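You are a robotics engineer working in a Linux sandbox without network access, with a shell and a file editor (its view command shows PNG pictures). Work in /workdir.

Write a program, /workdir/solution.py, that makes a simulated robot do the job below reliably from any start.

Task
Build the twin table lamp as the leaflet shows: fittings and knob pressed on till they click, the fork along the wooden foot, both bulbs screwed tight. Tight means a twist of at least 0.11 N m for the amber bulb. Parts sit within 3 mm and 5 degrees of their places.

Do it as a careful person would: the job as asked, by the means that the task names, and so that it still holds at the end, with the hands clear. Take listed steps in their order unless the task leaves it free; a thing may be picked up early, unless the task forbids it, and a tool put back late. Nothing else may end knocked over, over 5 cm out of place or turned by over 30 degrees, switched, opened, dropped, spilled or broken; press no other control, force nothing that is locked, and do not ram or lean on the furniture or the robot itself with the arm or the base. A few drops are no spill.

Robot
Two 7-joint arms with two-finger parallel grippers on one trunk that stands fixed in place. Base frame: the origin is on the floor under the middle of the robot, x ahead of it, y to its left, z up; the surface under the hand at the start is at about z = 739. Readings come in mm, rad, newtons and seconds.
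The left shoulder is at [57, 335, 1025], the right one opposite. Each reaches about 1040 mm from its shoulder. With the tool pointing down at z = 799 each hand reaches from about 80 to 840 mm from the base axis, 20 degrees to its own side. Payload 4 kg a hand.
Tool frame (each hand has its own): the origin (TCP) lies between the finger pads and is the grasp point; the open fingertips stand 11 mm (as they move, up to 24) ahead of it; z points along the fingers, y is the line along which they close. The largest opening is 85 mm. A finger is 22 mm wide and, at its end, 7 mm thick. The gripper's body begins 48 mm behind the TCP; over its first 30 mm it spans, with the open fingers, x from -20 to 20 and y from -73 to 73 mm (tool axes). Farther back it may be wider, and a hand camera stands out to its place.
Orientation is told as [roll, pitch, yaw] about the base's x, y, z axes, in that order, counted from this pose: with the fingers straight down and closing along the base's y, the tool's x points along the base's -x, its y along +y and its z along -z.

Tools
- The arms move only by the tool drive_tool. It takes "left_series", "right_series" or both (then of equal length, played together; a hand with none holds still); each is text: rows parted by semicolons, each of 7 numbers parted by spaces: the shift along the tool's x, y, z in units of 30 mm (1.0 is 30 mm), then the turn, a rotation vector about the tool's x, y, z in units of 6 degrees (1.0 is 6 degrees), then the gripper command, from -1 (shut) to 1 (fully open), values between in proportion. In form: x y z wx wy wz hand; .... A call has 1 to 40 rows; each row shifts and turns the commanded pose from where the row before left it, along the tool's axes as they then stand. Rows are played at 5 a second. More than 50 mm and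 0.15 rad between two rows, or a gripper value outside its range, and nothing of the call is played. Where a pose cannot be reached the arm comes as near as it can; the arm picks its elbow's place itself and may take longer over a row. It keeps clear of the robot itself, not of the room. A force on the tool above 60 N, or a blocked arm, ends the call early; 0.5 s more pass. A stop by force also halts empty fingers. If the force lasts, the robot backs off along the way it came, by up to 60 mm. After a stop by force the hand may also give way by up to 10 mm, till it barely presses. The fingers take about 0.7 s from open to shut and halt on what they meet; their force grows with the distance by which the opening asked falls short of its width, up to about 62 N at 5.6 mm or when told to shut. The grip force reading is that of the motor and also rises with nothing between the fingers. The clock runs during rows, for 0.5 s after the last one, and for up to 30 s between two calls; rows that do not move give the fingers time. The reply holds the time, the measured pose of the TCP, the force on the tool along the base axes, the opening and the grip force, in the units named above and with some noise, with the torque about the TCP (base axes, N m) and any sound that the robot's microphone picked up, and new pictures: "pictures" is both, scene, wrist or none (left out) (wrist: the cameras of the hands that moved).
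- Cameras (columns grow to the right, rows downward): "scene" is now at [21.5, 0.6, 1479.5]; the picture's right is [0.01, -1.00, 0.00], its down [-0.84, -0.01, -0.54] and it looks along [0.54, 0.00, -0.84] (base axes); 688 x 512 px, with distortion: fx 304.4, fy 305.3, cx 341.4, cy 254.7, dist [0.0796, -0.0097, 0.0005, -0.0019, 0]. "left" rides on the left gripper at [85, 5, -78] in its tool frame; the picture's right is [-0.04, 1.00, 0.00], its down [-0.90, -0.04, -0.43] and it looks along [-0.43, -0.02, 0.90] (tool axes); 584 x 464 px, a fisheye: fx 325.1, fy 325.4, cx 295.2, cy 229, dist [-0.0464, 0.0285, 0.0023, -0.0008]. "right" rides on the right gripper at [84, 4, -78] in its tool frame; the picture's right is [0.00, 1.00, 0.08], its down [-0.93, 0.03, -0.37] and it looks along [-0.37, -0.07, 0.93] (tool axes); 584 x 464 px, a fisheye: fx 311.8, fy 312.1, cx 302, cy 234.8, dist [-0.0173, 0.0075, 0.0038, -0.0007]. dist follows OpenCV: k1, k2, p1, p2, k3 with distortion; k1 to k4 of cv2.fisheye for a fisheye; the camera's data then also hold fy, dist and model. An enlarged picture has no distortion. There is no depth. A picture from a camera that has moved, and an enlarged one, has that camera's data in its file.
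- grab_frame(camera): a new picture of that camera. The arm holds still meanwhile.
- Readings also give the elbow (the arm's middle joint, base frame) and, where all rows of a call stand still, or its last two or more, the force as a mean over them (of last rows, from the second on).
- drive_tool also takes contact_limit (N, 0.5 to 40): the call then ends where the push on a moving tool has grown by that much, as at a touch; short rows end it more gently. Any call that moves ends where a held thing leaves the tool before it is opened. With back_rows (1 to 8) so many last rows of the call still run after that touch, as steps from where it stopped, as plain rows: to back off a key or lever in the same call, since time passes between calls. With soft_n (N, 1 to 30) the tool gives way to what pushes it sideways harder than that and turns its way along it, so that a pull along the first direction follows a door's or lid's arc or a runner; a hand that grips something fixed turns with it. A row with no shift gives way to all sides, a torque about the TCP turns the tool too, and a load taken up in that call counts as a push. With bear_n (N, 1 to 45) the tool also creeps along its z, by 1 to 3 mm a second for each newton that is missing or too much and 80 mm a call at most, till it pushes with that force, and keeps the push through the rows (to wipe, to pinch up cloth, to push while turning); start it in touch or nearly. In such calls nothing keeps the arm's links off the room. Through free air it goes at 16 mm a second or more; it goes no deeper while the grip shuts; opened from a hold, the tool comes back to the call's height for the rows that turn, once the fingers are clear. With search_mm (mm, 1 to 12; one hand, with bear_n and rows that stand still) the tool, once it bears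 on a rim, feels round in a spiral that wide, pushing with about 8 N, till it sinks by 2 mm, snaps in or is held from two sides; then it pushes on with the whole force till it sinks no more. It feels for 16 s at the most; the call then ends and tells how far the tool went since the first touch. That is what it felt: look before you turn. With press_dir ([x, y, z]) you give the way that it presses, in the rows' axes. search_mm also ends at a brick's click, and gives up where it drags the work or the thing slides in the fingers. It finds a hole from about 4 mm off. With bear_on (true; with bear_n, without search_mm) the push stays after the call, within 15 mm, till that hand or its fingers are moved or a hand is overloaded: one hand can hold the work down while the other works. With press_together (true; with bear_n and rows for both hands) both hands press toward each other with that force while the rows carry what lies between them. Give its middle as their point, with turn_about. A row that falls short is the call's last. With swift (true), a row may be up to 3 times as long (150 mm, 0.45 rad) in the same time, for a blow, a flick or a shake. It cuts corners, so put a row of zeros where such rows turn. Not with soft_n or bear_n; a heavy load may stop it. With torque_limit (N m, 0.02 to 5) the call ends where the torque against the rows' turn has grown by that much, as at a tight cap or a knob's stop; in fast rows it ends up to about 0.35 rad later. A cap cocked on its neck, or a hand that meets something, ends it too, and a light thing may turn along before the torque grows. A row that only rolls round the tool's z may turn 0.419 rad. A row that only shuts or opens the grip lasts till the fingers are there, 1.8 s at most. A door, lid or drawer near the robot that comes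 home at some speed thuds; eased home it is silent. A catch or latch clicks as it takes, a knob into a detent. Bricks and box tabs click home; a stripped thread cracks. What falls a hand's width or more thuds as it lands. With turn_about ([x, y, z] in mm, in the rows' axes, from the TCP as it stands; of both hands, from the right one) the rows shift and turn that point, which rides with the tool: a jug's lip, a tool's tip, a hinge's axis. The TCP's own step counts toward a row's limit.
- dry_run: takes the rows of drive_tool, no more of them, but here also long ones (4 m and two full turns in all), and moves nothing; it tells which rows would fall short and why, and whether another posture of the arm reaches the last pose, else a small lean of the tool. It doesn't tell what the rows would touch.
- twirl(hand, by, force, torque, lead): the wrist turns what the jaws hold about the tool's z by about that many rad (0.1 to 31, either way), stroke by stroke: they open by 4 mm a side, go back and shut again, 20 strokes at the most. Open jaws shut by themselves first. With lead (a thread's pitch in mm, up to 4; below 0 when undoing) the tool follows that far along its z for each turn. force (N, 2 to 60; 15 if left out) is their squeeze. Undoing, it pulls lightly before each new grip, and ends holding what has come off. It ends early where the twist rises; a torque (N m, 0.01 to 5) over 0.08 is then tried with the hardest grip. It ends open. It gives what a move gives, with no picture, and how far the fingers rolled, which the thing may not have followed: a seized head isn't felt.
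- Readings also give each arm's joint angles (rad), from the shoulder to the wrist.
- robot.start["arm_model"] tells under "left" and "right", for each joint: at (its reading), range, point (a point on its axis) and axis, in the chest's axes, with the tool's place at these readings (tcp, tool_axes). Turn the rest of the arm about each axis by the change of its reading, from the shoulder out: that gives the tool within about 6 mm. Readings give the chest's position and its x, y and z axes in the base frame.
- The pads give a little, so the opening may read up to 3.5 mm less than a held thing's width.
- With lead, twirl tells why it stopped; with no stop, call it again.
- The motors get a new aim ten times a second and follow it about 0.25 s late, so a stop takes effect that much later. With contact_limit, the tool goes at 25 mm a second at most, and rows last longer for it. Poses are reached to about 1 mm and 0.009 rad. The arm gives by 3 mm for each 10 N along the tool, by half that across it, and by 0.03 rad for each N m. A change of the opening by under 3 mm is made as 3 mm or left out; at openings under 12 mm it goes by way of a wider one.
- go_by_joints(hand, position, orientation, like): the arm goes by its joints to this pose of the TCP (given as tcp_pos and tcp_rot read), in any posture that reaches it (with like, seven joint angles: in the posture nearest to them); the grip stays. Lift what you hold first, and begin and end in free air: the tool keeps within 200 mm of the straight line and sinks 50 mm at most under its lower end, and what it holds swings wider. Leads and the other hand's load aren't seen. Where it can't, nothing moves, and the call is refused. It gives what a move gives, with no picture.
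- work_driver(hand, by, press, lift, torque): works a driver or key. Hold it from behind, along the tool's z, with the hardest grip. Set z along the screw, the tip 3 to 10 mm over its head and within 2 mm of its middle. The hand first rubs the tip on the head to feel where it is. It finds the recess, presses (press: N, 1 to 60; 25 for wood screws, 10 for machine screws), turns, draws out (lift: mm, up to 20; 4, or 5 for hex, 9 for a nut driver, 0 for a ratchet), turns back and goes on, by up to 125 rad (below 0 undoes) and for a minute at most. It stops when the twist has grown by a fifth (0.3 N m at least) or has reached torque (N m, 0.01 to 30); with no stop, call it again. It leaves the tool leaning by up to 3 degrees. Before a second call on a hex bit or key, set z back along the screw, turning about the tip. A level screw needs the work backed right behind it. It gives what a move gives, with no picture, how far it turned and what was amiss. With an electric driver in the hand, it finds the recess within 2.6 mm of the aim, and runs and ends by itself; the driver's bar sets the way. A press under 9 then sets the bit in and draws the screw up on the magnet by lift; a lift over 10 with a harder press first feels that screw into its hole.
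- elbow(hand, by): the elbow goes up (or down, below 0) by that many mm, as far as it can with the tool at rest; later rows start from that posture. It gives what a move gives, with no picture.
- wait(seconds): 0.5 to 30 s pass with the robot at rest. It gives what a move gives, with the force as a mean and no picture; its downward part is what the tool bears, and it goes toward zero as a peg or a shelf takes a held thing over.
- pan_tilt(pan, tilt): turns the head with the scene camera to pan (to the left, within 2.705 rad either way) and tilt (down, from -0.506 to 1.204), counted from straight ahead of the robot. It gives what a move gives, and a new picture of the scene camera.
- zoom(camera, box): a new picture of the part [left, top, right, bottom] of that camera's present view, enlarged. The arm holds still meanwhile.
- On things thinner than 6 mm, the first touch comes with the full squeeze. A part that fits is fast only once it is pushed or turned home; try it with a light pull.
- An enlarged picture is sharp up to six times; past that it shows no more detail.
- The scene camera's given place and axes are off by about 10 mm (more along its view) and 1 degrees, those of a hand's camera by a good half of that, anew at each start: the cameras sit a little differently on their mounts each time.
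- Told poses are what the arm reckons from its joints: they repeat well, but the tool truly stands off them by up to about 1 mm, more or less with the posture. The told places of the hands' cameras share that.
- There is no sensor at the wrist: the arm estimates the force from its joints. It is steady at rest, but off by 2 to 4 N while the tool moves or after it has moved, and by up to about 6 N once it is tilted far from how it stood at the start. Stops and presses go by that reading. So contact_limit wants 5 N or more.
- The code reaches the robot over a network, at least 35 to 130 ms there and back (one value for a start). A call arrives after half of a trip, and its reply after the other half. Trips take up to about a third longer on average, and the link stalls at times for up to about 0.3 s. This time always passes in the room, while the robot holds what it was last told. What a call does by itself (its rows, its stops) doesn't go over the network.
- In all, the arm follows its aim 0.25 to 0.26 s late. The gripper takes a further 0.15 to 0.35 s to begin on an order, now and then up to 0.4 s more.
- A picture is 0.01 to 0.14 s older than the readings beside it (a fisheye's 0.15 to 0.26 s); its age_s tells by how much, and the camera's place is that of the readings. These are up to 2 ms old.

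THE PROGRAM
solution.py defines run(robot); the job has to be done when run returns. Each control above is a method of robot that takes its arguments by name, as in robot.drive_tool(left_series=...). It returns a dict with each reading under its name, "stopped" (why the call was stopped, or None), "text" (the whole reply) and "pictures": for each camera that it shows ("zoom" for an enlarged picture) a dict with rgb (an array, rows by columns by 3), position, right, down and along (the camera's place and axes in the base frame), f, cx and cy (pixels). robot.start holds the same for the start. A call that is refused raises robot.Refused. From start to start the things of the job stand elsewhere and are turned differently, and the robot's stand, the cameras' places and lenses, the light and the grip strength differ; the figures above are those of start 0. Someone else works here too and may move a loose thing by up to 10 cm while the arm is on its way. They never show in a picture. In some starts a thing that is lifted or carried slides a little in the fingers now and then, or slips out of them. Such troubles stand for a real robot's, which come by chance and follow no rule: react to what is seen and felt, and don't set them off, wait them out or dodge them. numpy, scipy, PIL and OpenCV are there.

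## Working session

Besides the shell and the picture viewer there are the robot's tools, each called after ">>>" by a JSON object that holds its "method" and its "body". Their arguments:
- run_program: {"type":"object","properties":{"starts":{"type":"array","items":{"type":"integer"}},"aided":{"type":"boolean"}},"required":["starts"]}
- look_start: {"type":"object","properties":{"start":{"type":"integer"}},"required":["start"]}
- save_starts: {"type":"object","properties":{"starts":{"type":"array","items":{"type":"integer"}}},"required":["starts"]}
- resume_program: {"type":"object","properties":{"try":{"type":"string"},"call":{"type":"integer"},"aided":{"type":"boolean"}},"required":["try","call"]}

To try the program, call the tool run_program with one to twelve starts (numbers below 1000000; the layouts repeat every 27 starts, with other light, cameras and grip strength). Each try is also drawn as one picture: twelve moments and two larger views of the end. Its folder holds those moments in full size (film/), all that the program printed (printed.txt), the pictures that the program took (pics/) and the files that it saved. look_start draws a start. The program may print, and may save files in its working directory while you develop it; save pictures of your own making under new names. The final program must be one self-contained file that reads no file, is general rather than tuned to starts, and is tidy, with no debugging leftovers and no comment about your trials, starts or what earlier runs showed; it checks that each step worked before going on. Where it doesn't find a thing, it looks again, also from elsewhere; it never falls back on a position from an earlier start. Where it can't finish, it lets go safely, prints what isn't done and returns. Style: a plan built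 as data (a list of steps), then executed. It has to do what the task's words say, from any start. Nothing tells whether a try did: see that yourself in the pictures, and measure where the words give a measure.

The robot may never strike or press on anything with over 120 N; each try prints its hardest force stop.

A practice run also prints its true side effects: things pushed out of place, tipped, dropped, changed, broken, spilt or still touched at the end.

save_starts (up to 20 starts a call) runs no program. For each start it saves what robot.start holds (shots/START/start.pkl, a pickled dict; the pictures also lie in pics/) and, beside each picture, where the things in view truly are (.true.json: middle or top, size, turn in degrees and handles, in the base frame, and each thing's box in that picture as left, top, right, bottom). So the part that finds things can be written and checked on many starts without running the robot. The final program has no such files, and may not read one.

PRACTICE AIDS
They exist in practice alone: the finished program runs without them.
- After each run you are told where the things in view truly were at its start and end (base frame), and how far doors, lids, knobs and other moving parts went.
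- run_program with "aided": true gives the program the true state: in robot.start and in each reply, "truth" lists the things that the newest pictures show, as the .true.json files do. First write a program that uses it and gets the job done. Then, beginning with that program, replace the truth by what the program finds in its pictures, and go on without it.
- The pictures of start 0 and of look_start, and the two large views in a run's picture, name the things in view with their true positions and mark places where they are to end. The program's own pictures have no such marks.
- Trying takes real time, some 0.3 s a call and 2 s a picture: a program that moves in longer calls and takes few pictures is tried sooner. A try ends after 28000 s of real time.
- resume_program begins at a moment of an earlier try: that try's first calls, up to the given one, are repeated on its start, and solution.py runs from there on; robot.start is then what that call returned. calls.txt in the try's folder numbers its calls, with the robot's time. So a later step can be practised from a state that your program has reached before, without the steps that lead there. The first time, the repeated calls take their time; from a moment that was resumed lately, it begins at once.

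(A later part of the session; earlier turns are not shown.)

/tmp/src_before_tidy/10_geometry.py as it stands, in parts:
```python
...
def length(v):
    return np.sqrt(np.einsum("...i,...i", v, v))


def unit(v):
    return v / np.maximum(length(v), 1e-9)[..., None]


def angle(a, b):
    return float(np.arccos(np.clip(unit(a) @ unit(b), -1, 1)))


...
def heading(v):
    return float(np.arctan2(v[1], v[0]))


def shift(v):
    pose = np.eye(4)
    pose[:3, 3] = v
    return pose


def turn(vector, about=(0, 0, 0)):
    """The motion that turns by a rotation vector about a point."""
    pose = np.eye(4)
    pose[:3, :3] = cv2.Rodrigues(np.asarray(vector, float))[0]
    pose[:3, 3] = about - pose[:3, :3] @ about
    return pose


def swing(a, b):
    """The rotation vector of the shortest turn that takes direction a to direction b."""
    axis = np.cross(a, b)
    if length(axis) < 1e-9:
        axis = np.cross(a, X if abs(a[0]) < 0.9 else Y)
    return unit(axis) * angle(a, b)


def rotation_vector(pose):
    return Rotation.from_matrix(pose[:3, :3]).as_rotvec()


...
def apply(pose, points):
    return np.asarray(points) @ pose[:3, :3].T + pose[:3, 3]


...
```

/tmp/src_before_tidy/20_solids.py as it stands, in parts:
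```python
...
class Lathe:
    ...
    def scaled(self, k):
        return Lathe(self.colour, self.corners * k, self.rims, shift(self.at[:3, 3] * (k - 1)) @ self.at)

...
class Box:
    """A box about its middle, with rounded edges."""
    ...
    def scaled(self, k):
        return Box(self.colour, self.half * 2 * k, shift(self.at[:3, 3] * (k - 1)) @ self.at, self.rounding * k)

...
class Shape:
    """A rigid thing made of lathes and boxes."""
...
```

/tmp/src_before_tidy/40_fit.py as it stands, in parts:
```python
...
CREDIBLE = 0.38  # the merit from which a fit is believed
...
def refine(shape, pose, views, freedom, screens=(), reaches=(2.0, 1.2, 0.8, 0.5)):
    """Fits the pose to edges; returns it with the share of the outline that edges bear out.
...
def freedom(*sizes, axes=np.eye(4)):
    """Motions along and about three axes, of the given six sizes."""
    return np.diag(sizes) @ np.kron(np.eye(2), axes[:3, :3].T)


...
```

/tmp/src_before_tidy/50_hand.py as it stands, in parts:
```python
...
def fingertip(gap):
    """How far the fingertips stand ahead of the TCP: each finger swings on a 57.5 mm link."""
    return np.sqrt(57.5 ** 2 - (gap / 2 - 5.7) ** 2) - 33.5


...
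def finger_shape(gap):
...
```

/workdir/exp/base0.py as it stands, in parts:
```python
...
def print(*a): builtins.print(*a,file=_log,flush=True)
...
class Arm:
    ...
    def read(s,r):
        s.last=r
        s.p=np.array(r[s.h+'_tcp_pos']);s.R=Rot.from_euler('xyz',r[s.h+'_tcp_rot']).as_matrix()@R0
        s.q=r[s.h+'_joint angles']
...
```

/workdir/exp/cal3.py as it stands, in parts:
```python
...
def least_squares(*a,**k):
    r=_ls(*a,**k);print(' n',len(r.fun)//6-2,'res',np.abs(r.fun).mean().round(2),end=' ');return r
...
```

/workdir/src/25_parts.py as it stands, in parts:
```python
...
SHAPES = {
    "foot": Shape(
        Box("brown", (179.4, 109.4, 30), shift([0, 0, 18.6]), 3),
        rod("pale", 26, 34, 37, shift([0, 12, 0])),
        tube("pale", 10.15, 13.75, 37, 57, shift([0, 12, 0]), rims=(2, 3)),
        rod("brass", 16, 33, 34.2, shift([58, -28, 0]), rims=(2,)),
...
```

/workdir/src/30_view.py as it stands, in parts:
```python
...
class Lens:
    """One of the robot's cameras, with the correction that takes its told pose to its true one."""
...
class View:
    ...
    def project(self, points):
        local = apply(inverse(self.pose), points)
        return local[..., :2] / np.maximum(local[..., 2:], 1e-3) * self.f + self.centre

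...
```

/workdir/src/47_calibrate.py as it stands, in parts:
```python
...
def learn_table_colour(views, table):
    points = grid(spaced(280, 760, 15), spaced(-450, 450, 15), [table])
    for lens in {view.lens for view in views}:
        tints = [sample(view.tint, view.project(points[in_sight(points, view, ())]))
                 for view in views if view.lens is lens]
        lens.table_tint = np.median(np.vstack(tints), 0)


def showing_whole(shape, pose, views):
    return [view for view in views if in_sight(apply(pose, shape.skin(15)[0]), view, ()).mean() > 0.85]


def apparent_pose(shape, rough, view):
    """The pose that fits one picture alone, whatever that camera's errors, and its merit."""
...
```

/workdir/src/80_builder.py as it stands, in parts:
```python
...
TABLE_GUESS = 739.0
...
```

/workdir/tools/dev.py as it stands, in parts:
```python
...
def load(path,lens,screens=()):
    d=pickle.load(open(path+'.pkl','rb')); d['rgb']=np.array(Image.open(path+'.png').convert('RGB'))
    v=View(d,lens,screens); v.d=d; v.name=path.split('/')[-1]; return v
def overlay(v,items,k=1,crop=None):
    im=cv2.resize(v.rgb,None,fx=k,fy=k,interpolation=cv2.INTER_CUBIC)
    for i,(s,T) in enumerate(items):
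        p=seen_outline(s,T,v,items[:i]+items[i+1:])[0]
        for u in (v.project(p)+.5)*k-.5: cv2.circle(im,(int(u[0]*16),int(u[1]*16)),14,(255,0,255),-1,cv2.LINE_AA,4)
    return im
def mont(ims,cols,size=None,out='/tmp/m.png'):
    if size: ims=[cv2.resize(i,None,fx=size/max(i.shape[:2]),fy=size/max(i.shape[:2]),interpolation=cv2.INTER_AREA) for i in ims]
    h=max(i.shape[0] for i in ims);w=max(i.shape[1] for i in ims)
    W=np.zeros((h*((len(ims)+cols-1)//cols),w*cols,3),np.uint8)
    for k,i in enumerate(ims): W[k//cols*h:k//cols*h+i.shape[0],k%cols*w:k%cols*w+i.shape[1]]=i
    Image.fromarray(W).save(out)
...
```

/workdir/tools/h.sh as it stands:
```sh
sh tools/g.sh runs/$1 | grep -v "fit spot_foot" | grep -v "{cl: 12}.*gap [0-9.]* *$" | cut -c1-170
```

```bash
cd /workdir && cat src/47_calibrate.py src/30_view.py; grep -E "^bench|^found" runs/040_start17/log.txt | head -14; sh tools/h.sh 040_start17 | grep "fit sight" | head -24; cat > /tmp/w.py <<'EOF'
exec(open('/workdir/tools/dev.py').read())
ims=[]
run='runs/040_start17';scale,F=pickle.load(open(run+'/fits.pkl','rb'))
for n in (238,251,189,271):
    L=Lens();v=load(f'{run}/v{n:03d}',L);L.fix=v.d['fix'];fs=(finger_shape(round(v.d['gap'])),v.d['tool'])
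    v.rgb=(255*(v.rgb/255.)**.6).astype(np.uint8)
    who,kind,vs,g,pose,m=[f for f in F if n in f[2]][0]
    im=overlay(v,[(SHAPES[kind].scaled(scale),pose),fs],2)
    if kind=='foot': u=(v.project(pose[:3,3]+Z*20)*2).astype(int);im=cv2.resize(im[max(u[1]-200,0):u[1]+200,max(u[0]-200,0):u[0]+200],None,fx=2,fy=2)
    ims.append(im)
mont(ims,2,700)
EOF
python /tmp/w.py
```

```text
# ---------------------------------------------------------------- calibration on the wooden foot

def learn_table_colour(views, table):
    points = grid(spaced(280, 760, 15), spaced(-450, 450, 15), [table])
    for lens in {view.lens for view in views}:
        tints = [sample(view.tint, view.project(points[in_sight(points, view, ())]))
                 for view in views if view.lens is lens]
        lens.table_tint = np.median(np.vstack(tints), 0)


def showing_whole(shape, pose, views):
    return [view for view in views if in_sight(apply(pose, shape.skin(15)[0]), view, ()).mean() > 0.85]


def apparent_pose(shape, rough, view):
    """The pose that fits one picture alone, whatever that camera's errors, and its merit."""
    way = unit(apply(rough, shape.middle) - view.eye)
    guesses = [shift(way * depth) @ pose
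               for depth in (-16, 0, 16) for pose in swivelled(shape, rough, Z, (-0.07, 0, 0.07))]
    pose, _ = locate(shape, guesses, [view], freedom(15, 15, 15, 0.02, 0.02, 0.08), span=18)
    return locate(shape, [pose], [view], freedom(10, 10, 10, 0.03, 0.03, 0.05), span=0)


def rough_foot(shape, volume):
    """Where the foot about is, while the cameras are not yet calibrated, and the merit of that."""
    fits = [(None, 0.0)]
    for pose in list(volume.hunches(shape, rest_turns("foot", 0), ()))[::4]:
        for view in showing_whole(shape, pose, volume.views_of(pose[:3, 3]))[:2]:
            seen, merit = best_of(apparent_pose(shape, guess, view) for guess in swivelled(shape, pose, Z, (0, np.pi)))
            middle = view.on_level(view.project(apply(seen, shape.middle)), volume.table + shape.middle[2])
            fits.append((shift(middle) @ turn(Z * heading(seen[:3, 0])) @ shift(-shape.middle), merit))
    return best_of(fits)


def calibrate(shape, rough, views):
    """Sets the lenses' corrections so that all pictures agree about the foot.

    Returns the foot's pose and its size as a multiple of the shape's, or None if the pictures disagree.
    """
    lenses = list(dict.fromkeys(view.lens for view in views))
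    fits = {view: apparent_pose(shape, rough, view) for view in showing_whole(shape, rough, views)}
    sightings = {view: inverse(view.pose) @ pose for view, (pose, merit) in fits.items() if merit > CREDIBLE}

    def unpack(values):
        fixes = {lens: shift(5 * fix[:3]) @ turn(fix[3:] / 100) for lens, fix in zip(lenses, values[5:].reshape(-1, 6))}
        return shift(values[:3]) @ rough @ turn(Z * values[3] / 100), 1 + values[4] / 100, fixes

    def misfit(values):
        foot, growth, fixes = unpack(values)
        errors = [values[5:]]
        for view, seen in sightings.items():
            due, ray = inverse(view.told @ fixes[view.lens]) @ foot, apply(seen, shape.middle) * growth
            off = apply(due, shape.middle * growth) - ray
            off -= 0.6 * unit(ray) * (off @ unit(ray))
            errors += [off / (0.3 + 0.0015 * length(ray)), rotation_vector(due @ inverse(seen)) / 0.01]
        return np.concatenate(errors)

    if any(sum(view.lens is lens for view in sightings) < 5 for lens in lenses):
        return None
    result = least_squares(misfit, np.zeros(5 + 6 * len(lenses)), loss="soft_l1")
    if np.abs(result.fun).mean() > 1.5:
        return None
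    foot, growth, fixes = unpack(result.x)
    for lens in lenses:
        lens.fix = fixes[lens]
    return foot, growth


# ---------------------------------------------------------------- pictures

# Ranges of redness, blueness and brightness, on a log scale and counted from the table's.
COLOURS = {
    "pale": [(0.05, 0.35), (-0.02, 0.38), (-0.75, 9)],
    "black": [(0.04, 0.38), (-0.05, 0.38), (-9, -0.15)],
    "red": [(0.7, 9), (-0.5, 0.5), (-9, 9)],
    "amber": [(0.38, 0.8), (-9, -0.18), (-1.1, 9)],
    "brass": [(0.1, 0.6), (-9, -0.05), (-0.9, 9)],
    "brown": [(0.31, 0.68), (-0.25, 0.17), (-0.85, 0.2)],
}


class Lens:
    """One of the robot's cameras, with the correction that takes its told pose to its true one."""

    def __init__(self):
        self.fix = np.eye(4)
        self.table_tint = np.zeros(3)


def told_pose(picture):
    pose = frame(picture["right"], picture["down"], picture["along"], picture["position"])
    pose[:3, :3] = Rotation.from_matrix(pose[:3, :3]).as_matrix()
    return pose


def sample(image, pixels):
    """The image's values at an array of pixel positions; zero outside it."""
    flat = pixels.reshape(-1, 2).astype(np.float32)
    padded = np.resize(flat, (len(flat) // 1000 + 1, 1000, 2))
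    values = cv2.remap(image, padded, None, cv2.INTER_LINEAR)
    return values.reshape(-1, *image.shape[2:])[:len(flat)].reshape(pixels.shape[:-1] + image.shape[2:])


class View:
    """An enlarged picture. Screens are the (shape, pose) pairs of the robot that may stand before things."""

    def __init__(self, picture, lens, screens=()):
        self.rgb = np.ascontiguousarray(picture["rgb"], np.uint8)
        self.told, self.lens, self.screens = told_pose(picture), lens, list(screens)
        self.f, self.centre = picture["f"], np.array([picture["cx"], picture["cy"]])
        self.size = np.array(self.rgb.shape[1::-1])

    @property
    def pose(self):
        return self.told @ self.lens.fix

    @property
    def eye(self):
        return self.pose[:3, 3]

    def project(self, points):
        local = apply(inverse(self.pose), points)
        return local[..., :2] / np.maximum(local[..., 2:], 1e-3) * self.f + self.centre

    def shows(self, points):
        pixels = self.project(points)
        return ((pixels > 2) & (pixels < self.size - 3)).all(-1)

    def grain(self, point):
        """The size of a pixel at that point."""
        return max(apply(inverse(self.pose), point)[2], 1) / self.f

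    def on_level(self, pixels, height):
        """Where the rays through the pixels meet a level plane."""
        flat = (np.asarray(pixels, float) - self.centre) / self.f
        rays = np.concatenate([flat, np.ones_like(flat[..., :1])], -1) @ self.pose[:3, :3].T
        return self.eye + rays * (height - self.eye[2]) / np.minimum(rays[..., 2:], -1e-3)

    def silhouette(self, things):
        """A mask of where the (shape, pose) pairs stand in the picture."""
        mask = np.zeros(self.rgb.shape[:2], np.uint8)
        for shape, pose in things:
            for hull in shape.hulls:
                pixels = np.clip(self.project(apply(pose, hull.points[hull.vertices])), -1e4, 1e4)
                cv2.fillConvexPoly(mask, cv2.convexHull(pixels.round().astype(np.int32)), 1)
        return mask

    @cached_property
    def clear(self):
        """A mask of the pixels that the robot does not cover."""
        return 1 - cv2.dilate(self.silhouette(self.screens), np.ones((15, 15)))

    @property
    @lru_cache(maxsize=2)
    def tint(self):
        """Redness, blueness and brightness of each pixel."""
        red, green, blue = cv2.split(np.log(cv2.GaussianBlur(self.rgb.astype(np.float32), (0, 0), 1) + 12))
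        return np.dstack([red - green, blue - green, (red + green + blue) / 3])

    @lru_cache(maxsize=16)
    def likeness(self, colour):
        """How well each pixel has the named colour, from 0 to 1."""
        tint = self.tint - np.float32(self.lens.table_tint)
        if colour == "table":
            margin = np.minimum(0.03 + 0.2 * length(self.lens.table_tint[:2]) - length(tint[..., :2]), tint[..., 2] + 1)
        else:
            low, high = np.float32(COLOURS[colour]).T
            redness, *others = cv2.split(np.minimum(tint - low, high - tint))
            glare = self.rgb[..., 0] > 245
            margin = np.min([redness + np.float32(0.25) * glare, *others], 0)
        return np.clip(0.5 + margin / 0.05, 0, 1).astype(np.float32) * self.clear

    @property
    @lru_cache(maxsize=8)
    def tone(self):
        """The picture on a scale on which steps count about alike in dark and bright places."""
        return cv2.GaussianBlur(np.log(self.rgb.astype(np.float32) + 30), (0, 0), 0.8)

    @cached_property
    def edges(self):
        """Thin edges, as vectors of twice their normal's angle, up to 100 long."""
        gx, gy = (cv2.Sobel(self.tone, cv2.CV_32F, *order) / 8 for order in ((1, 0), (0, 1)))
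        double = np.dstack([(gx * gx - gy * gy).sum(2), 2 * (gx * gy).sum(2)])
        strength = np.sqrt(length(double))
        half = np.arctan2(double[..., 1], double[..., 0]) / 2
        normal, pixels = np.dstack([np.cos(half), np.sin(half)]), np.dstack(np.indices(half.shape)[::-1])
        crest = (strength >= sample(strength, pixels + normal)) & (strength >= sample(strength, pixels - normal))
        return np.round(100 * unit(double) * (crest * edge_weight(strength))[..., None]).astype(np.int8)

    @lru_cache(maxsize=12)
    def spread_edges(self, blur):
        return cv2.GaussianBlur(self.edges * np.float32(0.025 * blur), (0, 0), blur)


def edge_weight(strength):
    return strength ** 2 / (strength ** 2 + 0.04 ** 2)


bench [658.3 17.9 734.1] 0.945
found fork [739.1 242.6 779.7] 0 0.55
found shade [788.1 -92.2 767.7] 0 0.82
found shade [547. 237.9 768.7] 0 0.76
found holder [457.3 -97.8 756.1] 0 0.69
found holder [481.4 78.4 756.3] 0 0.68
found bulb [568.7 -52.1 748.1] 71 0.75
found bulb [786.8 -213.4 749.1] 71 0.50
found stem [633.9 244.6 771.8] 0 0.61
found cap [363.1 86.9 741.9] 0 0.41
found knob [646.1 154.1 742.8] 0 0.76
found foot [659.8 18.6 763.6] 0 0.31
found shade [548.3 237. 767.9] 0 0.75
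found shade [787.8 -91.5 769.3] 0 0.67
fit sight knob [66] d [0.2 -2.7 -0. ] rot [0. 0. 0.] m 0.83
fit sight knob [68] d [-0.5 -1.2 0. ] rot [0. 0. 0.] m 0.85
fit sight_load knob [72] d [0. 1.8 0. ] rot [0. -0.1 0. ] m 0.80
fit sight_load knob [75] d [0.2 0.4 -0. ] rot [0. -0.2 0. ] m 0.81
fit sight_seat foot [76] d [-0.2 -0.5 -0.1] rot [0. 0. -0.] m 0.81
fit sight_load knob [78] d [-0.2 -0.2 -0.4] rot [0. -0.1 0. ] m 0.79
fit sight_seat foot [76, 79] d [-0.2 -0.4 -0. ] rot [0. 0. -0.] m 0.59
fit sight knob [93] d [-0.8 0.9 0. ] rot [0. 0. 0.] m 0.80
fit sight stem [105] d [0.7 -3.5 0. ] rot [-0. -0. 0.] m 0.79
fit sight stem [107] d [-0. -0.2 0. ] rot [-0. -0. 0.] m 0.78
fit sight_load stem [111] d [-0.9 1. -0.4] rot [0. -0.5 -0. ] m 0.45
fit sight_load stem [111] d [-2.4 1.2 2.4] rot [0.6 -0.3 0. ] m 0.59
fit sight_load stem [114] d [-0. -0.3 -0. ] rot [0.1 -0.1 0. ] m 0.65
fit sight_seat foot [115] d [-0.4 -1. -0.1] rot [0. 0. -0.] m 0.90
fit sight_load stem [117] d [0.3 -0.2 0.1] rot [0. 0.1 0. ] m 0.68
fit sight_seat foot [115, 118] d [-0.4 -0.9 0.1] rot [0. 0. -0.] m 0.74
fit sight stem [131] d [1.3 -0.8 -0. ] rot [0. 0. 0.] m 0.74
fit sight fork [141] d [0. -4.3 -0.6] rot [0. -0. 0.] m 0.81
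fit sight fork [143] d [-0. -0.3 0.2] rot [0. -0. 0.1] m 0.77
fit sight_load fork [148] d [-0. 0.4 -0.6] rot [0.2 -0.4 0.5] m 0.68
fit sight_load fork [151] d [0.6 -0.3 0.5] rot [0.1 0.3 -0. ] m 0.69
fit sight_seat stem [152] d [-0.4 0.2 0. ] rot [0. 0. 0.] m 0.88
fit sight_load fork [154] d [-0.9 -0.1 -0.6] rot [0.1 -0.1 -0.2] m 0.69
fit sight_seat stem [152, 155] d [-0.4 0.2 0. ] rot [0. 0. 0.] m 0.85
```

View /tmp/m.png

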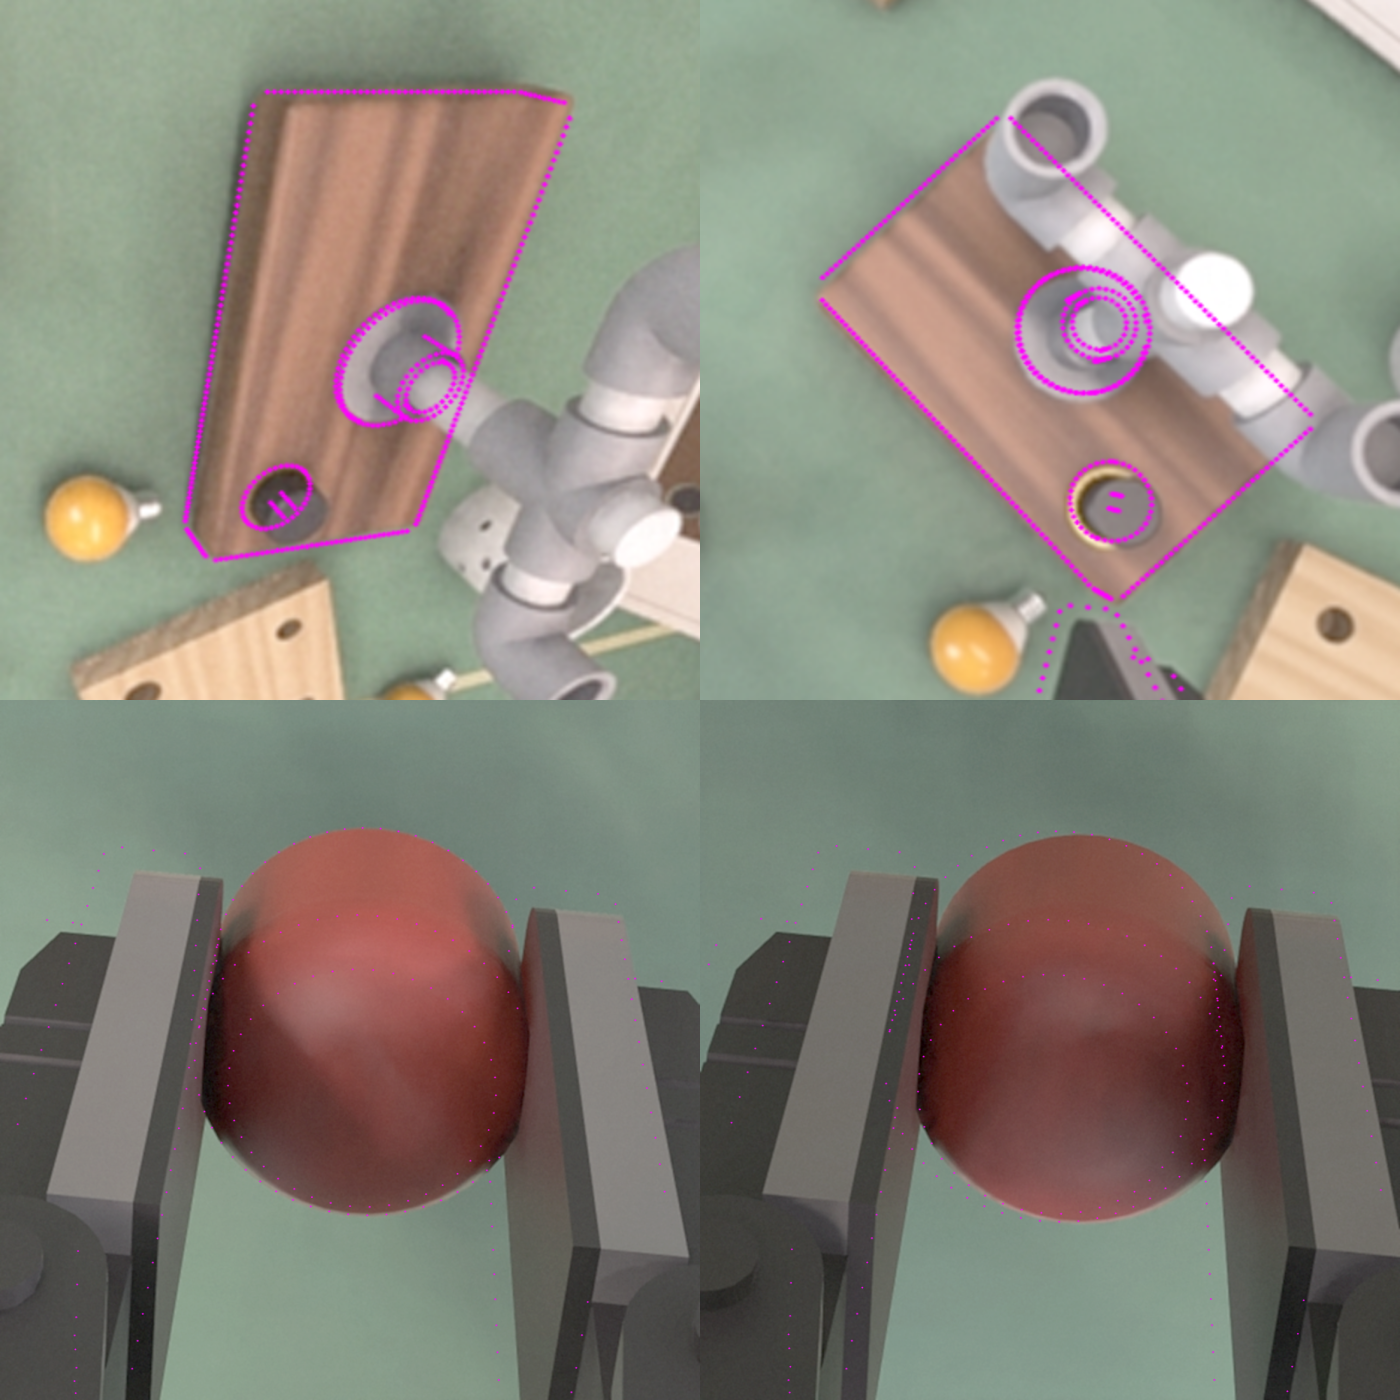

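```bash
cd /workdir && cat > exp/cal4.py <<'EOF'
exec(open('/workdir/tools/dev.py').read())
# caches the sightings of a run's first survey
def survey(run):
    b=pickle.load(open(sorted(glob.glob(run+'/bench*.pkl'))[0],'rb'));L={'left':Lens(),'right':Lens()};V=[]
    for n in b['views']:
        p=pickle.load(open(f'{run}/v{n:03d}.pkl','rb'));V.append(load(f'{run}/v{n:03d}',L[p['camera']],[(finger_shape(round(p['gap'])),p['tool'])]))
    learn_table_colour(V,TABLE_GUESS);return b,L,V
if __name__=='__main__':
  for run in sys.argv[1:]:
    b,L,V=survey(run);shape=SHAPES['foot'].scaled(.97);rough=b['lamp']['foot'][1]
    fits={v:apparent_pose(shape,rough,v) for v in showing_whole(shape,rough,V)}
    pickle.dump((rough,b['scale'],[(v.name,v.d['camera'],v.told,v.d['tool'],inverse(v.pose)@p,m) for v,(p,m) in fits.items()],{v.d['camera']:f[0] for v,f in zip(V,b['fix'])}),open('/tmp/cal_'+run.split('/')[-1]+'.pkl','wb'))
EOF
ls -d runs/028_* runs/034_* runs/035_* runs/040_* runs/036_* | OMP_NUM_THREADS=1 xargs -P 6 -n 1 python exp/cal4.py; cat > exp/cal5.py <<'EOF'
exec(open('/workdir/tools/dev.py').read())
shape=SHAPES['foot'].scaled(.97)
def solve(rough,S):
    lenses=['left','right']
    def unpack(values):
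        fixes = {lens: shift(5 * fix[:3]) @ turn(fix[3:] / 100) for lens, fix in zip(lenses, values[5:].reshape(-1, 6))}
        return shift(values[:3]) @ rough @ turn(Z * values[3] / 100), 1 + values[4] / 100, fixes
    def misfit(values):
        foot, growth, fixes = unpack(values)
        errors = [values[5:]]
        for n,c,told,tool,seen,m in S:
            due, ray = inverse(told @ fixes[c]) @ foot, apply(seen, shape.middle) * growth
            off = apply(due, shape.middle * growth) - ray
            off -= 0.6 * unit(ray) * (off @ unit(ray))
            errors += [off / (0.3 + 0.0015 * length(ray)), rotation_vector(due @ inverse(seen)) / 0.01]
        return np.concatenate(errors)
    r=least_squares(misfit, np.zeros(17), loss="soft_l1");return r,unpack(r.x)
for f in sorted(glob.glob('/tmp/cal_0*.pkl')):
    rough,sc,S,fx=pickle.load(open(f,'rb'));S0=S;S=[s for s in S if s[5]>CREDIBLE]
    r,(foot,g,fixes)=solve(rough,S);sd=np.sqrt(np.diag(inverse(r.jac.T@r.jac)))
    print(f[9:-4],foot[:3,3].round(),round(g*.97,3),[sum(s[1]==c for s in S) for c in('left','right')],len(S0),round(abs(r.fun).mean(),2),'L',r.x[5:11].round(1),'R',r.x[11:].round(1),'sd',sd[[5,6,11,12]])
    if '17' in f[-7:] and '040' in f:
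        for s,e in zip(S,r.fun[12:].reshape(-1,6)): print('    ',s[0],s[1],round(s[5],2),e.round(1),s[4][:3,3].round(),round(np.degrees(heading(s[3][:3,0]))))
EOF
python exp/cal5.py
```

```text
028_start34 [426.  59. 733.] 0.964 [11, 8] 19 0.58 L [ 1.7 -0.3  1.5 -1.3  0.1 -0.1] R [ 0.7  2.2  0.3 -0.9  0.6  0.2] sd [0.17 0.17 0.21 0.24]
028_start56 [598.   7. 733.] 0.945 [11, 12] 23 0.86 L [-0.  -1.2 -0.3  0.6 -0.6 -0.1] R [ 0.5  0.3 -2.3 -1.2 -0.9  0.9] sd [0.18 0.2  0.2  0.21]
028_start83 [598.   6. 733.] 0.946 [8, 8] 16 0.82 L [-1.2  0.6 -0.8  0.   0.2 -0.1] R [-0.   0.2 -0.3  0.   0.3 -0.6] sd [0.2  0.23 0.24 0.23]
028_start84 [585.  85. 739.] 0.952 [12, 11] 23 0.47 L [-1.1 -2.4  1.1  0.3  0.4 -0.7] R [-1.   0.6 -1.9  0.   1.   0.5] sd [0.15 0.15 0.16 0.18]
028_start86 [531.  32. 736.] 0.946 [12, 11] 23 0.63 L [-0.  -0.5 -0.4 -0.   0.3  0. ] R [ 0.7 -0.3 -1.2 -0.7  0.4 -0.8] sd [0.16 0.17 0.17 0.2 ]
034_start140 [531.  33. 736.] 0.949 [12, 11] 23 0.46 L [-0.6  0.9 -0.5 -0.7  1.5  0.5] R [-0.   1.3 -1.2 -0.4  0.4 -0.5] sd [0.15 0.15 0.16 0.19]
034_start141 [598.  17. 739.] 0.939 [12, 11] 23 0.79 L [ 0.5  0.1 -1.3  0.1  0.1  0.1] R [ 0.5 -0.4  0.4  0.3 -0.1 -0.4] sd [0.17 0.18 0.18 0.2 ]
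034_start162 [355.  72. 739.] 0.941 [9, 7] 16 0.59 L [-0.2  0.2 -1.1 -0.6 -0.6 -0.6] R [ 0.8 -0.1  1.3  0.2  0.6 -1.4] sd [0.2  0.2  0.18 0.22]
034_start190 [522. -19. 743.] 0.962 [11, 12] 23 0.55 L [ 0.2 -0.2 -2.1  0.4  1.3  0.6] R [ 0.4  0.4 -1.1  0.5  0.6 -0.4] sd [0.16 0.18 0.16 0.16]
034_start194 [531.  33. 736.] 0.945 [12, 11] 23 0.84 L [-0.6 -1.2 -0.6  0.  -1.   1.1] R [ 0.9  0.7 -2.  -1.2  1.1  0.9] sd [0.17 0.18 0.19 0.24]
034_start83 [598.   6. 734.] 0.936 [12, 13] 25 1.01 L [-1.2  0.7 -0.5  0.2  0.3  0. ] R [-0.2 -0.   0.1 -0.7  0.7 -0.3] sd [0.18 0.17 0.21 0.21]
035_start108 [356.  72. 739.] 0.937 [8, 7] 15 0.43 L [ 0.3  0.1 -0.8 -0.5 -0.1 -0.3] R [-0.  -0.1  0.8 -0.1  0.1  1. ] sd [0.18 0.2  0.18 0.21]
035_start116 [577.  51. 742.] 0.963 [12, 11] 23 0.82 L [ 0.   0.2 -0.7 -0.9 -1.3  0.1] R [-0.3  0.1 -1.  -0.7  0.6  0.5] sd [0.16 0.16 0.19 0.23]
035_start146 [420. -76. 732.] 0.948 [8, 10] 18 0.62 L [-1.3 -1.4 -0.3  0.1  0.8 -0.5] R [ 0.4  1.2 -0.5  0.1 -0.4 -0. ] sd [0.23 0.22 0.18 0.19]
035_start192 [585.  85. 738.] 0.952 [12, 9] 21 0.55 L [-0.8 -0.7  0.9  0.6  0.  -0. ] R [-1.6  1.4 -0.2  0.4 -0.4  0.7] sd [0.15 0.16 0.19 0.21]
035_start218 [597.   6. 734.] 0.947 [11, 12] 23 0.74 L [-0.1  0.1 -1.3  0.8  0.5  0.3] R [ 0.9  0.5  0.2 -0.1 -0.  -0.5] sd [0.17 0.18 0.18 0.19]
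035_start83 [598.   6. 734.] 0.94 [12, 13] 25 0.98 L [-1.2  0.8 -0.7  0.5  0.4  0. ] R [-0.1  0.1  0.1 -0.3  0.4 -0.5] sd [0.18 0.18 0.18 0.19]
036_start109 [523. -19. 743.] 0.962 [12, 12] 24 0.55 L [-0.4 -1.2  0.5  0.5  0.2 -0.8] R [ 0.   0.5 -0.6  0.2 -0.1  1.4] sd [0.14 0.15 0.14 0.16]
036_start112 [488. -74. 743.] 0.992 [9, 12] 21 0.66 L [ 1.2 -0.2 -1.3 -0.7 -0.  -0. ] R [ 1.1 -0.1  1.1 -1.3  0.5  0.3] sd [0.17 0.22 0.16 0.16]
036_start113 [531.  33. 736.] 0.949 [12, 10] 22 0.46 L [-1.  -0.3  0.6  0.5  1.5 -0.8] R [ 0.5  0.2  1.5  0.   0.  -1. ] sd [0.16 0.17 0.15 0.18]
036_start115 [426.  59. 733.] 0.968 [11, 8] 20 0.54 L [-0.1 -1.2  0.3 -0.3 -1.2  0.6] R [ 1.4  2.1  0.6 -0.1 -0.2  0.3] sd [0.18 0.18 0.2  0.2 ]
036_start117 [565.  56. 741.] 0.951 [12, 9] 21 0.6 L [-0.  -0.8 -2.8 -1.5 -0.9 -0. ] R [-0.1  1.3 -1.6 -0.1  0.2 -0. ] sd [0.17 0.17 0.2  0.23]
036_start118 [553.  30. 734.] 0.939 [12, 13] 25 0.85 L [ 0.2 -1.1 -1.8  0.  -0.4 -1.5] R [ 0.4  0.4 -0.8 -0.1  0.8 -0.1] sd [0.17 0.18 0.19 0.18]
040_start12 [499.  25. 735.] 0.978 [12, 9] 21 0.78 L [ 0.2 -0.1  1.4 -0.7 -1.2  0.4] R [-0.5 -0.7  1.3  0.8 -0.1  0.1] sd [0.17 0.16 0.22 0.22]
040_start15 [575.  91. 748.] 0.959 [12, 9] 21 0.63 L [ 0.2 -0.8 -0.7 -0.8  0.8  1.1] R [-0.9  0.5 -0.1 -1.4 -0.   0.6] sd [0.15 0.16 0.17 0.21]
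040_start17 [658.  18. 734.] 0.938 [12, 12] 24 1.0 L [-1.6 -0.4 -3.9 -0.8  0.8  0.8] R [ 0.2 -0.4  0.1 -0.6  0.8  0.5] sd [0.21 0.22 0.17 0.19]
     v009 left 0.72 [-0.3  0.1 -0.4  0.1  0.6  0.2] [344. -11. 427.] 0
     v011 left 0.62 [ 4.1  3.4  4.7 -0.1  2.9  0. ] [303. 150. 410.] 0
     v013 left 0.54 [ 1.3  2.2  5.4 -4.2  1.6 -1. ] [ 66. 127. 415.] 0
     v015 left 0.74 [-0.1 -0.7 -1.5 -0.7 -0.5 -0.1] [ 96. -33. 437.] 0
     v017 left 0.56 [ 2.8 -4.2  1.7  2.4  2.3  1.9] [  97. -223.  401.] 0
     v022 right 0.75 [ 0.2 -0.   0.6 -0.6 -1.  -0. ] [-367.   -5.  415.] 0
     v024 right 0.66 [ 0.1 -0.4 -0.4  0.4 -0.8  0.3] [-346.  163.  408.] 0
     v026 right 0.65 [ 0.6 -1.6 -1.8  3.3  3.2 -2. ] [-101.  155.  417.] 0
     v028 right 0.76 [ 0.4  1.1  0.9 -1.5 -1.4 -0.1] [-118.  -20.  419.] 0
     v030 right 0.83 [ 1.7  3.2 -1.4 -1.9  1.6  1.2] [-124. -221.  404.] 0
     v032 right 0.81 [ 0.8 -1.  -0.1  1.  -0.5 -0.2] [ -2.  -3. 305.] 168
     v034 right 0.81 [-1.3  0.3  0.9 -0.  -1.3  0.2] [  1.   5. 303.] 98
     v036 right 0.76 [-0.5 -0.6 -1.4  0.4 -0.7 -0.6] [-12. -20. 300.] 97
     v038 right 0.82 [-0.9 -0.1  0.5 -0.6 -1.  -0. ] [ -2.   4. 303.] 31
     v040 right 0.88 [-0.3 -0.1 -0.7  1.1 -0.2 -0.4] [  3. -24. 295.] -36
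     v042 right 0.82 [-0.2  0.6  0.7 -1.   0.1  0. ] [ -5.   1. 304.] -37
     v044 right 0.86 [ 0.8  0.2 -1.   0.6  1.4  0.2] [ -3. -16. 301.] -106
     v048 left 0.82 [ 0.4 -0.  -2.3  1.1 -0.8 -0.3] [  8. -11. 326.] 110
     v050 left 0.81 [ 0.2 -0.3 -1.3  0.6 -1.4 -0.1] [ 12.   3. 327.] 40
     v052 left 0.73 [-0.3  0.1  2.9 -2.   0.4 -0.4] [  4. -24. 308.] 39
     v054 left 0.79 [-0.1 -0.6 -1.3 -0.9 -0.5 -0.1] [  6.   1. 328.] -28
     v056 left 0.71 [-1.  -0.3  2.  -1.1 -1.6 -1. ] [ 18. -24. 309.] -94
     v058 left 0.81 [-0.5 -0.  -1.6  0.2  0.2 -0.1] [  3.   2. 329.] -95
     v060 left 0.58 [-0.4  1.1  1.8  0.6 -3.   0.2] [ 11. -17. 317.] -165Traceback (most recent call last):
  File "/workdir/exp/cal4.py", line 1, in <module>
    exec(open('/workdir/tools/dev.py').read())
    ~~~~^^^^^^^^^^^^^^^^^^^^^^^^^^^^^^^^^^^^^^
  File "<string>", line 32, in <module>
FileNotFoundError: [Errno 2] No such file or directory: '/tmp/m.png'
```

```bash
cd /workdir; sed -i 's|^if os.path.exists(./tmp/m.png.): os.remove(./tmp/m.png.)|with contextlib.suppress(OSError): os.remove("/tmp/m.png")|' tools/dev.py; cat > exp/cal6.py <<'EOF'
exec(open('/workdir/tools/dev.py').read())
shape=SHAPES['foot'].scaled(.97)
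def solve(rough,S,kf,kd,kc=0):
    lenses=['left','right']
    def unpack(values):
        fixes = {lens: (shift(5 * fix[:3]*[1,1,1.5]) @ turn(fix[3:6] / 100),fix[6:]) for lens, fix in zip(lenses, values[5:].reshape(-1, 10))}
        return shift(values[:3]) @ rough @ turn(Z * values[3] / 100), 1 + values[4] / 100, fixes
    def misfit(values):
        foot, growth, fixes = unpack(values)
        errors = [values[5:]]
        for n,c,told,tool,seen,m in S:
            due, ray0 = inverse(told @ fixes[c][0]) @ foot, apply(seen, shape.middle) * growth
            f,d,cx,cy=fixes[c][1]*[kf,kd,kc,kc]
            def warp(r):
                th=angle(r,Z);u=unit(r[:2])*th;u=u*(1+f+d*th*th)+[cx,cy];th=length(u);return np.r_[unit(u)*np.sin(th),np.cos(th)]
            r=unit(ray0);a=unit(np.cross(r,Y));b=np.cross(r,a);w=warp(r)
            mag=np.sqrt(length(np.cross(warp(r+1e-3*a)-w,warp(r+1e-3*b)-w)))/1e-3
            ray=w*length(ray0)/mag;seen=turn(swing(r,w))@seen
            off = apply(due, shape.middle * growth) - ray
            off -= 0.6 * unit(ray) * (off @ unit(ray))
            errors += [off / (0.3 + 0.0015 * length(ray)), rotation_vector(due @ inverse(seen)) / 0.01]
        return np.concatenate(errors)
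    r=least_squares(misfit, np.zeros(25), loss="soft_l1",diff_step=None,jac='3-point');return r,unpack(r.x)
for f in sys.argv[1:]:
    rough,sc,S,fx=pickle.load(open(f,'rb'));S0=S;S=[s for s in S if s[5]>CREDIBLE];o=[]
    for k in ((0,0,0),(.02,0,0),(.02,.02,0),(.02,.02,.02)):
        r,(foot,g,fixes)=solve(rough,S,*k);o.append(f'{f[9:-4]} {foot[2,3]:.1f} {g*.97:.3f} res {abs(r.fun[20:]).mean():.2f} L {r.x[5:15].round(1)} R {r.x[15:].round(1)}')
    print('\n'.join(o),flush=True)
EOF
ls /tmp/cal_040* /tmp/cal_035_start83.pkl /tmp/cal_034_start194.pkl /tmp/cal_036_start117.pkl | OMP_NUM_THREADS=1 xargs -P 6 -n 1 python exp/cal6.py | sed 's/  */ /g'
```

```text
036_start117 741.1 0.952 res 0.58 L [-0. -0.8 -1.9 -1.5 -0.9 -0. -0. -0. -0. 0. ] R [-0.2 1.3 -1.1 -0.1 0.2 -0. -0. -0. -0. 0. ]
036_start117 741.1 0.952 res 0.58 L [-0. -0.8 -1.9 -1.4 -0.9 -0. -0.1 -0. -0. 0. ] R [-0.3 1.3 -0.8 -0.1 0.4 -0. 0.5 -0. -0. 0. ]
036_start117 741.1 0.952 res 0.58 L [-0. -0.8 -2. -1.4 -0.9 -0. -0.1 0. 0. 0. ] R [-0.3 1.3 -0.8 -0.1 0.4 -0. 0.4 0.1 -0. -0. ]
036_start117 741.1 0.952 res 0.58 L [-0. -0.8 -2. -0.5 -0.6 -0.1 -0.1 0. -0.1 0.5] R [-0.3 1.3 -0.8 -0. 0.3 -0. 0.4 0.1 0.1 0.1]
040_start12 735.3 0.978 res 0.79 L [ 0.2 -0.1 1. -0.7 -1.2 0.4 -0. -0. -0. 0. ] R [-0.5 -0.7 0.9 0.8 -0.1 0.1 0. 0. 0. -0. ]
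040_start12 735.3 0.978 res 0.79 L [ 0.1 -0.2 0.7 -0.7 -1.1 0.4 -0.3 -0. 0. -0. ] R [-0.5 -0.7 0.8 0.8 -0.1 0.1 -0.1 0. -0. -0. ]
040_start12 735.3 0.977 res 0.76 L [ 0.1 -0.1 1. -0.7 -1. 0.4 0.1 -0.4 -0. 0. ] R [-0.5 -0.7 0.4 0.8 -0.1 0.1 -0.7 1.1 0. 0. ]
040_start12 735.3 0.977 res 0.76 L [ 0.1 -0.1 1. -0.3 -0.5 0.4 0.1 -0.4 -0.3 0.2] R [-0.5 -0.7 0.4 0.5 -0.2 0.1 -0.7 1.1 0.1 -0.2]
034_start194 735.8 0.945 res 0.83 L [-0.6 -1.1 -0.4 0. -1. 1.1 -0. -0. -0. 0. ] R [ 0.9 0.8 -1.4 -1.2 1.1 0.9 0. 0. -0. 0. ]
034_start194 735.7 0.945 res 0.82 L [-0.7 -1.2 -0.6 -0. -0.9 1.1 -0.2 -0. 0. -0. ] R [ 1.1 0.7 -1.8 -1.3 0.8 0.9 -0.5 0. 0. -0. ]
034_start194 735.8 0.943 res 0.82 L [-0.7 -1.2 -0.5 -0. -0.9 1.1 -0.1 -0.1 0. -0. ] R [ 1.1 0.7 -1.3 -1.4 0.8 0.9 0.1 -0.4 -0. -0. ]
034_start194 735.8 0.943 res 0.82 L [-0.7 -1.2 -0.4 0.1 -0.3 1.1 -0.1 -0.2 -0.3 0.1] R [ 1.1 0.6 -1.3 -0.4 0.8 1.1 0. -0.4 0. 0.5]
035_start83 733.6 0.940 res 1.02 L [-1.2 0.8 -0.5 0.5 0.3 0. 0. -0. -0. -0. ] R [-0.1 0.1 0.1 -0.3 0.4 -0.5 0. 0. -0. -0. ]
035_start83 733.6 0.940 res 1.02 L [-1.3 0.8 -0.7 0.5 0.4 0. -0.2 0. 0. 0. ] R [-0.1 0.1 -0. -0.3 0.4 -0.5 -0.1 0. 0. -0. ]
035_start83 733.6 0.939 res 0.96 L [-1.3 0.8 0. 0.4 0.4 0. 0.7 -1. -0. 0. ] R [-0.1 0. -0.3 -0.4 0.4 -0.4 -0.6 0.4 -0. -0. ]
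035_start83 733.6 0.939 res 0.96 L [-1.3 0.8 -0. 0.5 -0.1 0. 0.7 -1. 0.3 0. ] R [-0.1 0. -0.3 -0.5 0.1 -0.4 -0.6 0.4 0.1 -0.1]
040_start15 748.1 0.959 res 0.62 L [ 0.2 -0.8 -0.5 -0.8 0.8 1.1 0. -0. 0. -0. ] R [-0.9 0.5 -0.1 -1.4 0. 0.6 -0. 0. 0. -0. ]
040_start15 748.1 0.959 res 0.62 L [ 0.3 -0.8 -0.2 -0.9 0.7 1.1 0.3 -0. 0. -0. ] R [-0.8 0.5 -0.2 -1.4 -0.1 0.6 -0.2 -0. -0. -0. ]
040_start15 748.1 0.959 res 0.60 L [ 0.3 -0.8 -0.4 -0.9 0.7 1.1 0. 0.2 -0. 0. ] R [-0.8 0.5 0.2 -1.5 -0.1 0.7 0.4 -0.8 0. -0. ]
040_start15 748.1 0.959 res 0.60 L [ 0.3 -0.9 -0.4 -0.4 0.5 1. 0.1 0.2 0.1 0.3] R [-0.8 0.4 0.2 -0.6 -0. 0.9 0.4 -0.8 -0. 0.5]
040_start17 733.7 0.938 res 1.01 L [-1.6 -0.4 -2.6 -0.8 0.8 0.8 0. -0. 0. -0. ] R [ 0.2 -0.4 0.1 -0.6 0.8 0.5 0. 0. -0. 0. ]
040_start17 733.7 0.938 res 1.00 L [-1.5 -0.4 -2.1 -0.8 0.5 0.8 0.5 0. 0. -0. ] R [ 0.3 -0.5 -0. -0.6 0.7 0.5 -0.1 -0. 0. 0. ]
040_start17 733.7 0.939 res 0.92 L [-1.4 -0.4 -0.7 -0.8 0.3 0.8 2.7 -2.4 -0. 0. ] R [ 0.3 -0.5 -0.5 -0.6 0.7 0.5 -0.7 0.4 0. -0. ]
040_start17 733.6 0.939 res 0.91 L [-1.4 -0.5 -0.7 0.1 -0.4 0.6 2.6 -2.4 0.4 0.5] R [ 0.2 -0.5 -0.4 -0.6 -0.1 0.5 -0.6 0.4 0.4 -0. ]
```

```bash
cd /workdir && cat > exp/fing.py <<'EOF'
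exec(open('/workdir/tools/dev.py').read())
def pads(gap):
    y,z=gap/2,fingertip(gap)
    return Shape(*(Box("black", (22, 7.5, 38), shift([0, side * (y + 3.75), z - 19])) for side in (-1,1)))
ims=[]
for run in sys.argv[1:]:
    scale,F=pickle.load(open(run+'/fits.pkl','rb'));R={'left':[],'right':[]}
    for who,kind,vs,g,pose,m in F:
        if who=='sight_load' and kind in('knob','cap','stem','holder') and m>.55:
            L=Lens();v=load(f'{run}/v{vs[0]:03d}',L);L.fix=v.d['fix'];tool=v.d['tool'];L.table_tint=np.r_[v.d['tint'],4.8][:3]
            if len(R[v.d['camera']])>5: continue
            p,s=refine(pads(v.d['gap']),tool,[v],freedom(3,3,3,0,0,0),[(SHAPES[kind].scaled(scale),pose),(finger_shape(round(v.d['gap'])),tool@shift(Z*.0))][:1],(3,2,1.2,.8,.5))
            d=(p-tool)[:3,3];ray=unit(apply(tool,Z*10)-v.eye);side=tool[:3,1];up=unit(np.cross(ray,side))
            R[v.d['camera']].append([d@up,d@side,d@ray,s,apply(inverse(tool)@pose,SHAPES[kind].middle)[1]])
    print(run[5:],*[f"{c[0]} {np.median(x,0).round(1)} sd {np.std(x,0)[:3].round(1)}" for c,x in R.items() if x],flush=True)
EOF
ls -d runs/028_* runs/034_* runs/035_* runs/040_* | OMP_NUM_THREADS=1 xargs -P 6 -n 1 python exp/fing.py | sed 's/  */ /g' | sort
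```

```text
028_start34 l [ 3.3 -0.2 4. 0.7 0. ] sd [1.5 0.2 1.4] r [ 1.6 -0.5 3.5 0.7 -0.1] sd [0.7 0.1 0.3]
028_start56 l [1.1 0.5 4.6 0.8 0.4] sd [1.2 0.2 0.2] r [ 0.8 -0. 0.2 0.5 1.5] sd [0.2 0.1 0.2]
028_start83 l [ 3. -0.1 2.8 0.7 -0.3] sd [0.9 0.2 0.8] r [2.6 0.4 2.3 0.5 0.2] sd [0.2 0.1 0.5]
028_start84 l [1.8 0.2 2.2 0.4 0.3] sd [0.2 0.3 1.3] r [ 1.5 -0.2 0.3 0.5 0.8] sd [0.2 0.3 2.2]
028_start86 l [1.7 0. 1.1 0.6 1.1] sd [0.2 0.2 1.3] r [2.5 0.2 3.6 0.7 0.3] sd [1.2 0.1 0.4]
028_start89 l [1.6 0.7 1.8 0.5 0.5] sd [1.1 0.3 1.3] r [2.2 0.1 2.4 0.7 0. ] sd [0.4 0.2 0.1]
034_start140 l [4.2 0.5 3.7 0.7 0.3] sd [1.4 0.2 1.4] r [3.2 0.2 3.7 0.7 0.3] sd [0.9 0.2 1. ]
034_start141 l [ 1.7 -0.2 1. 0.4 -0.7] sd [2. 0.3 1.8] r [ 2.5 -0. 2.6 0.6 0. ] sd [1.4 0.2 0.8]
034_start162 l [ 3.3 -0.3 4.3 0.7 -0.4] sd [1.9 0.1 0.3] r [0.7 0.1 2.5 0.4 0.1] sd [0.2 0.2 0.6]
034_start190 l [1.8 0.1 1. 0.5 0.5] sd [1.8 0.2 1.9] r [4.1 0.3 3.9 0.7 0.1] sd [0.1 0.2 0.1]
034_start194 l [1.9 0.4 2.3 0.4 0.1] sd [1. 0.3 1.9] r [ 1.3 -0.9 0.8 0.4 0.5] sd [1.1 0.8 1.3]
034_start83 l [2.7 0.4 3.1 0.8 0.4] sd [0.9 0.1 0.9] r [ 2.5 -0. 2.5 0.7 -0.2] sd [0.1 0.1 1.1]
035_start108 l [0.9 0.7 3.8 0.5 0.6] sd [2. 0.2 1.1] r [1.3 0.4 1.9 0.5 0.6] sd [0.2 0.1 0.8]
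035_start116 l [2.8 0.1 5. 0.6 0.2] sd [1.2 0.4 1.7] r [ 1.3 -0.5 1.2 0.6 0.8] sd [0. 0.2 0.6]
035_start146 l [3.4 0.3 5.3 0.5 0.3] sd [1.1 0.3 1.1] r [1.8 0.4 3.2 0.4 0.5] sd [0.2 0.3 2. ]
035_start192 l [3.3 0.3 4. 0.7 0.2] sd [1.9 0.1 1.6] r [1.7 0.5 5. 0.7 0.1] sd [0.1 0. 0.2]
035_start218 l [1.7 0.4 3.6 0.8 0.4] sd [0.7 0.1 1.1] r [ 1.1 -0.3 2.5 0.5 -0.5] sd [1.2 0.3 1.4]
035_start83 l [ 3. 0.1 3.3 0.8 -0.1] sd [0.7 0.2 0.7] r [2.1 0.3 2.4 0.6 0.2] sd [0.2 0.3 0.6]
040_start12 l [2.8 0.1 3.5 0.7 0.3] sd [0.8 0.2 2.4] r [ 2.9 -0.4 2.2 0.5 -0.6] sd [0.2 0.1 0.1]
040_start15 l [3.1 0.3 3. 0.6 0.2] sd [1.3 0.2 1.5] r [1.4 0.5 2.7 0.5 0.4] sd [0.2 0.1 0.6]
040_start17 l [1.5 1.3 1. 0.5 1.2] sd [0.3 0.4 1.6]
```

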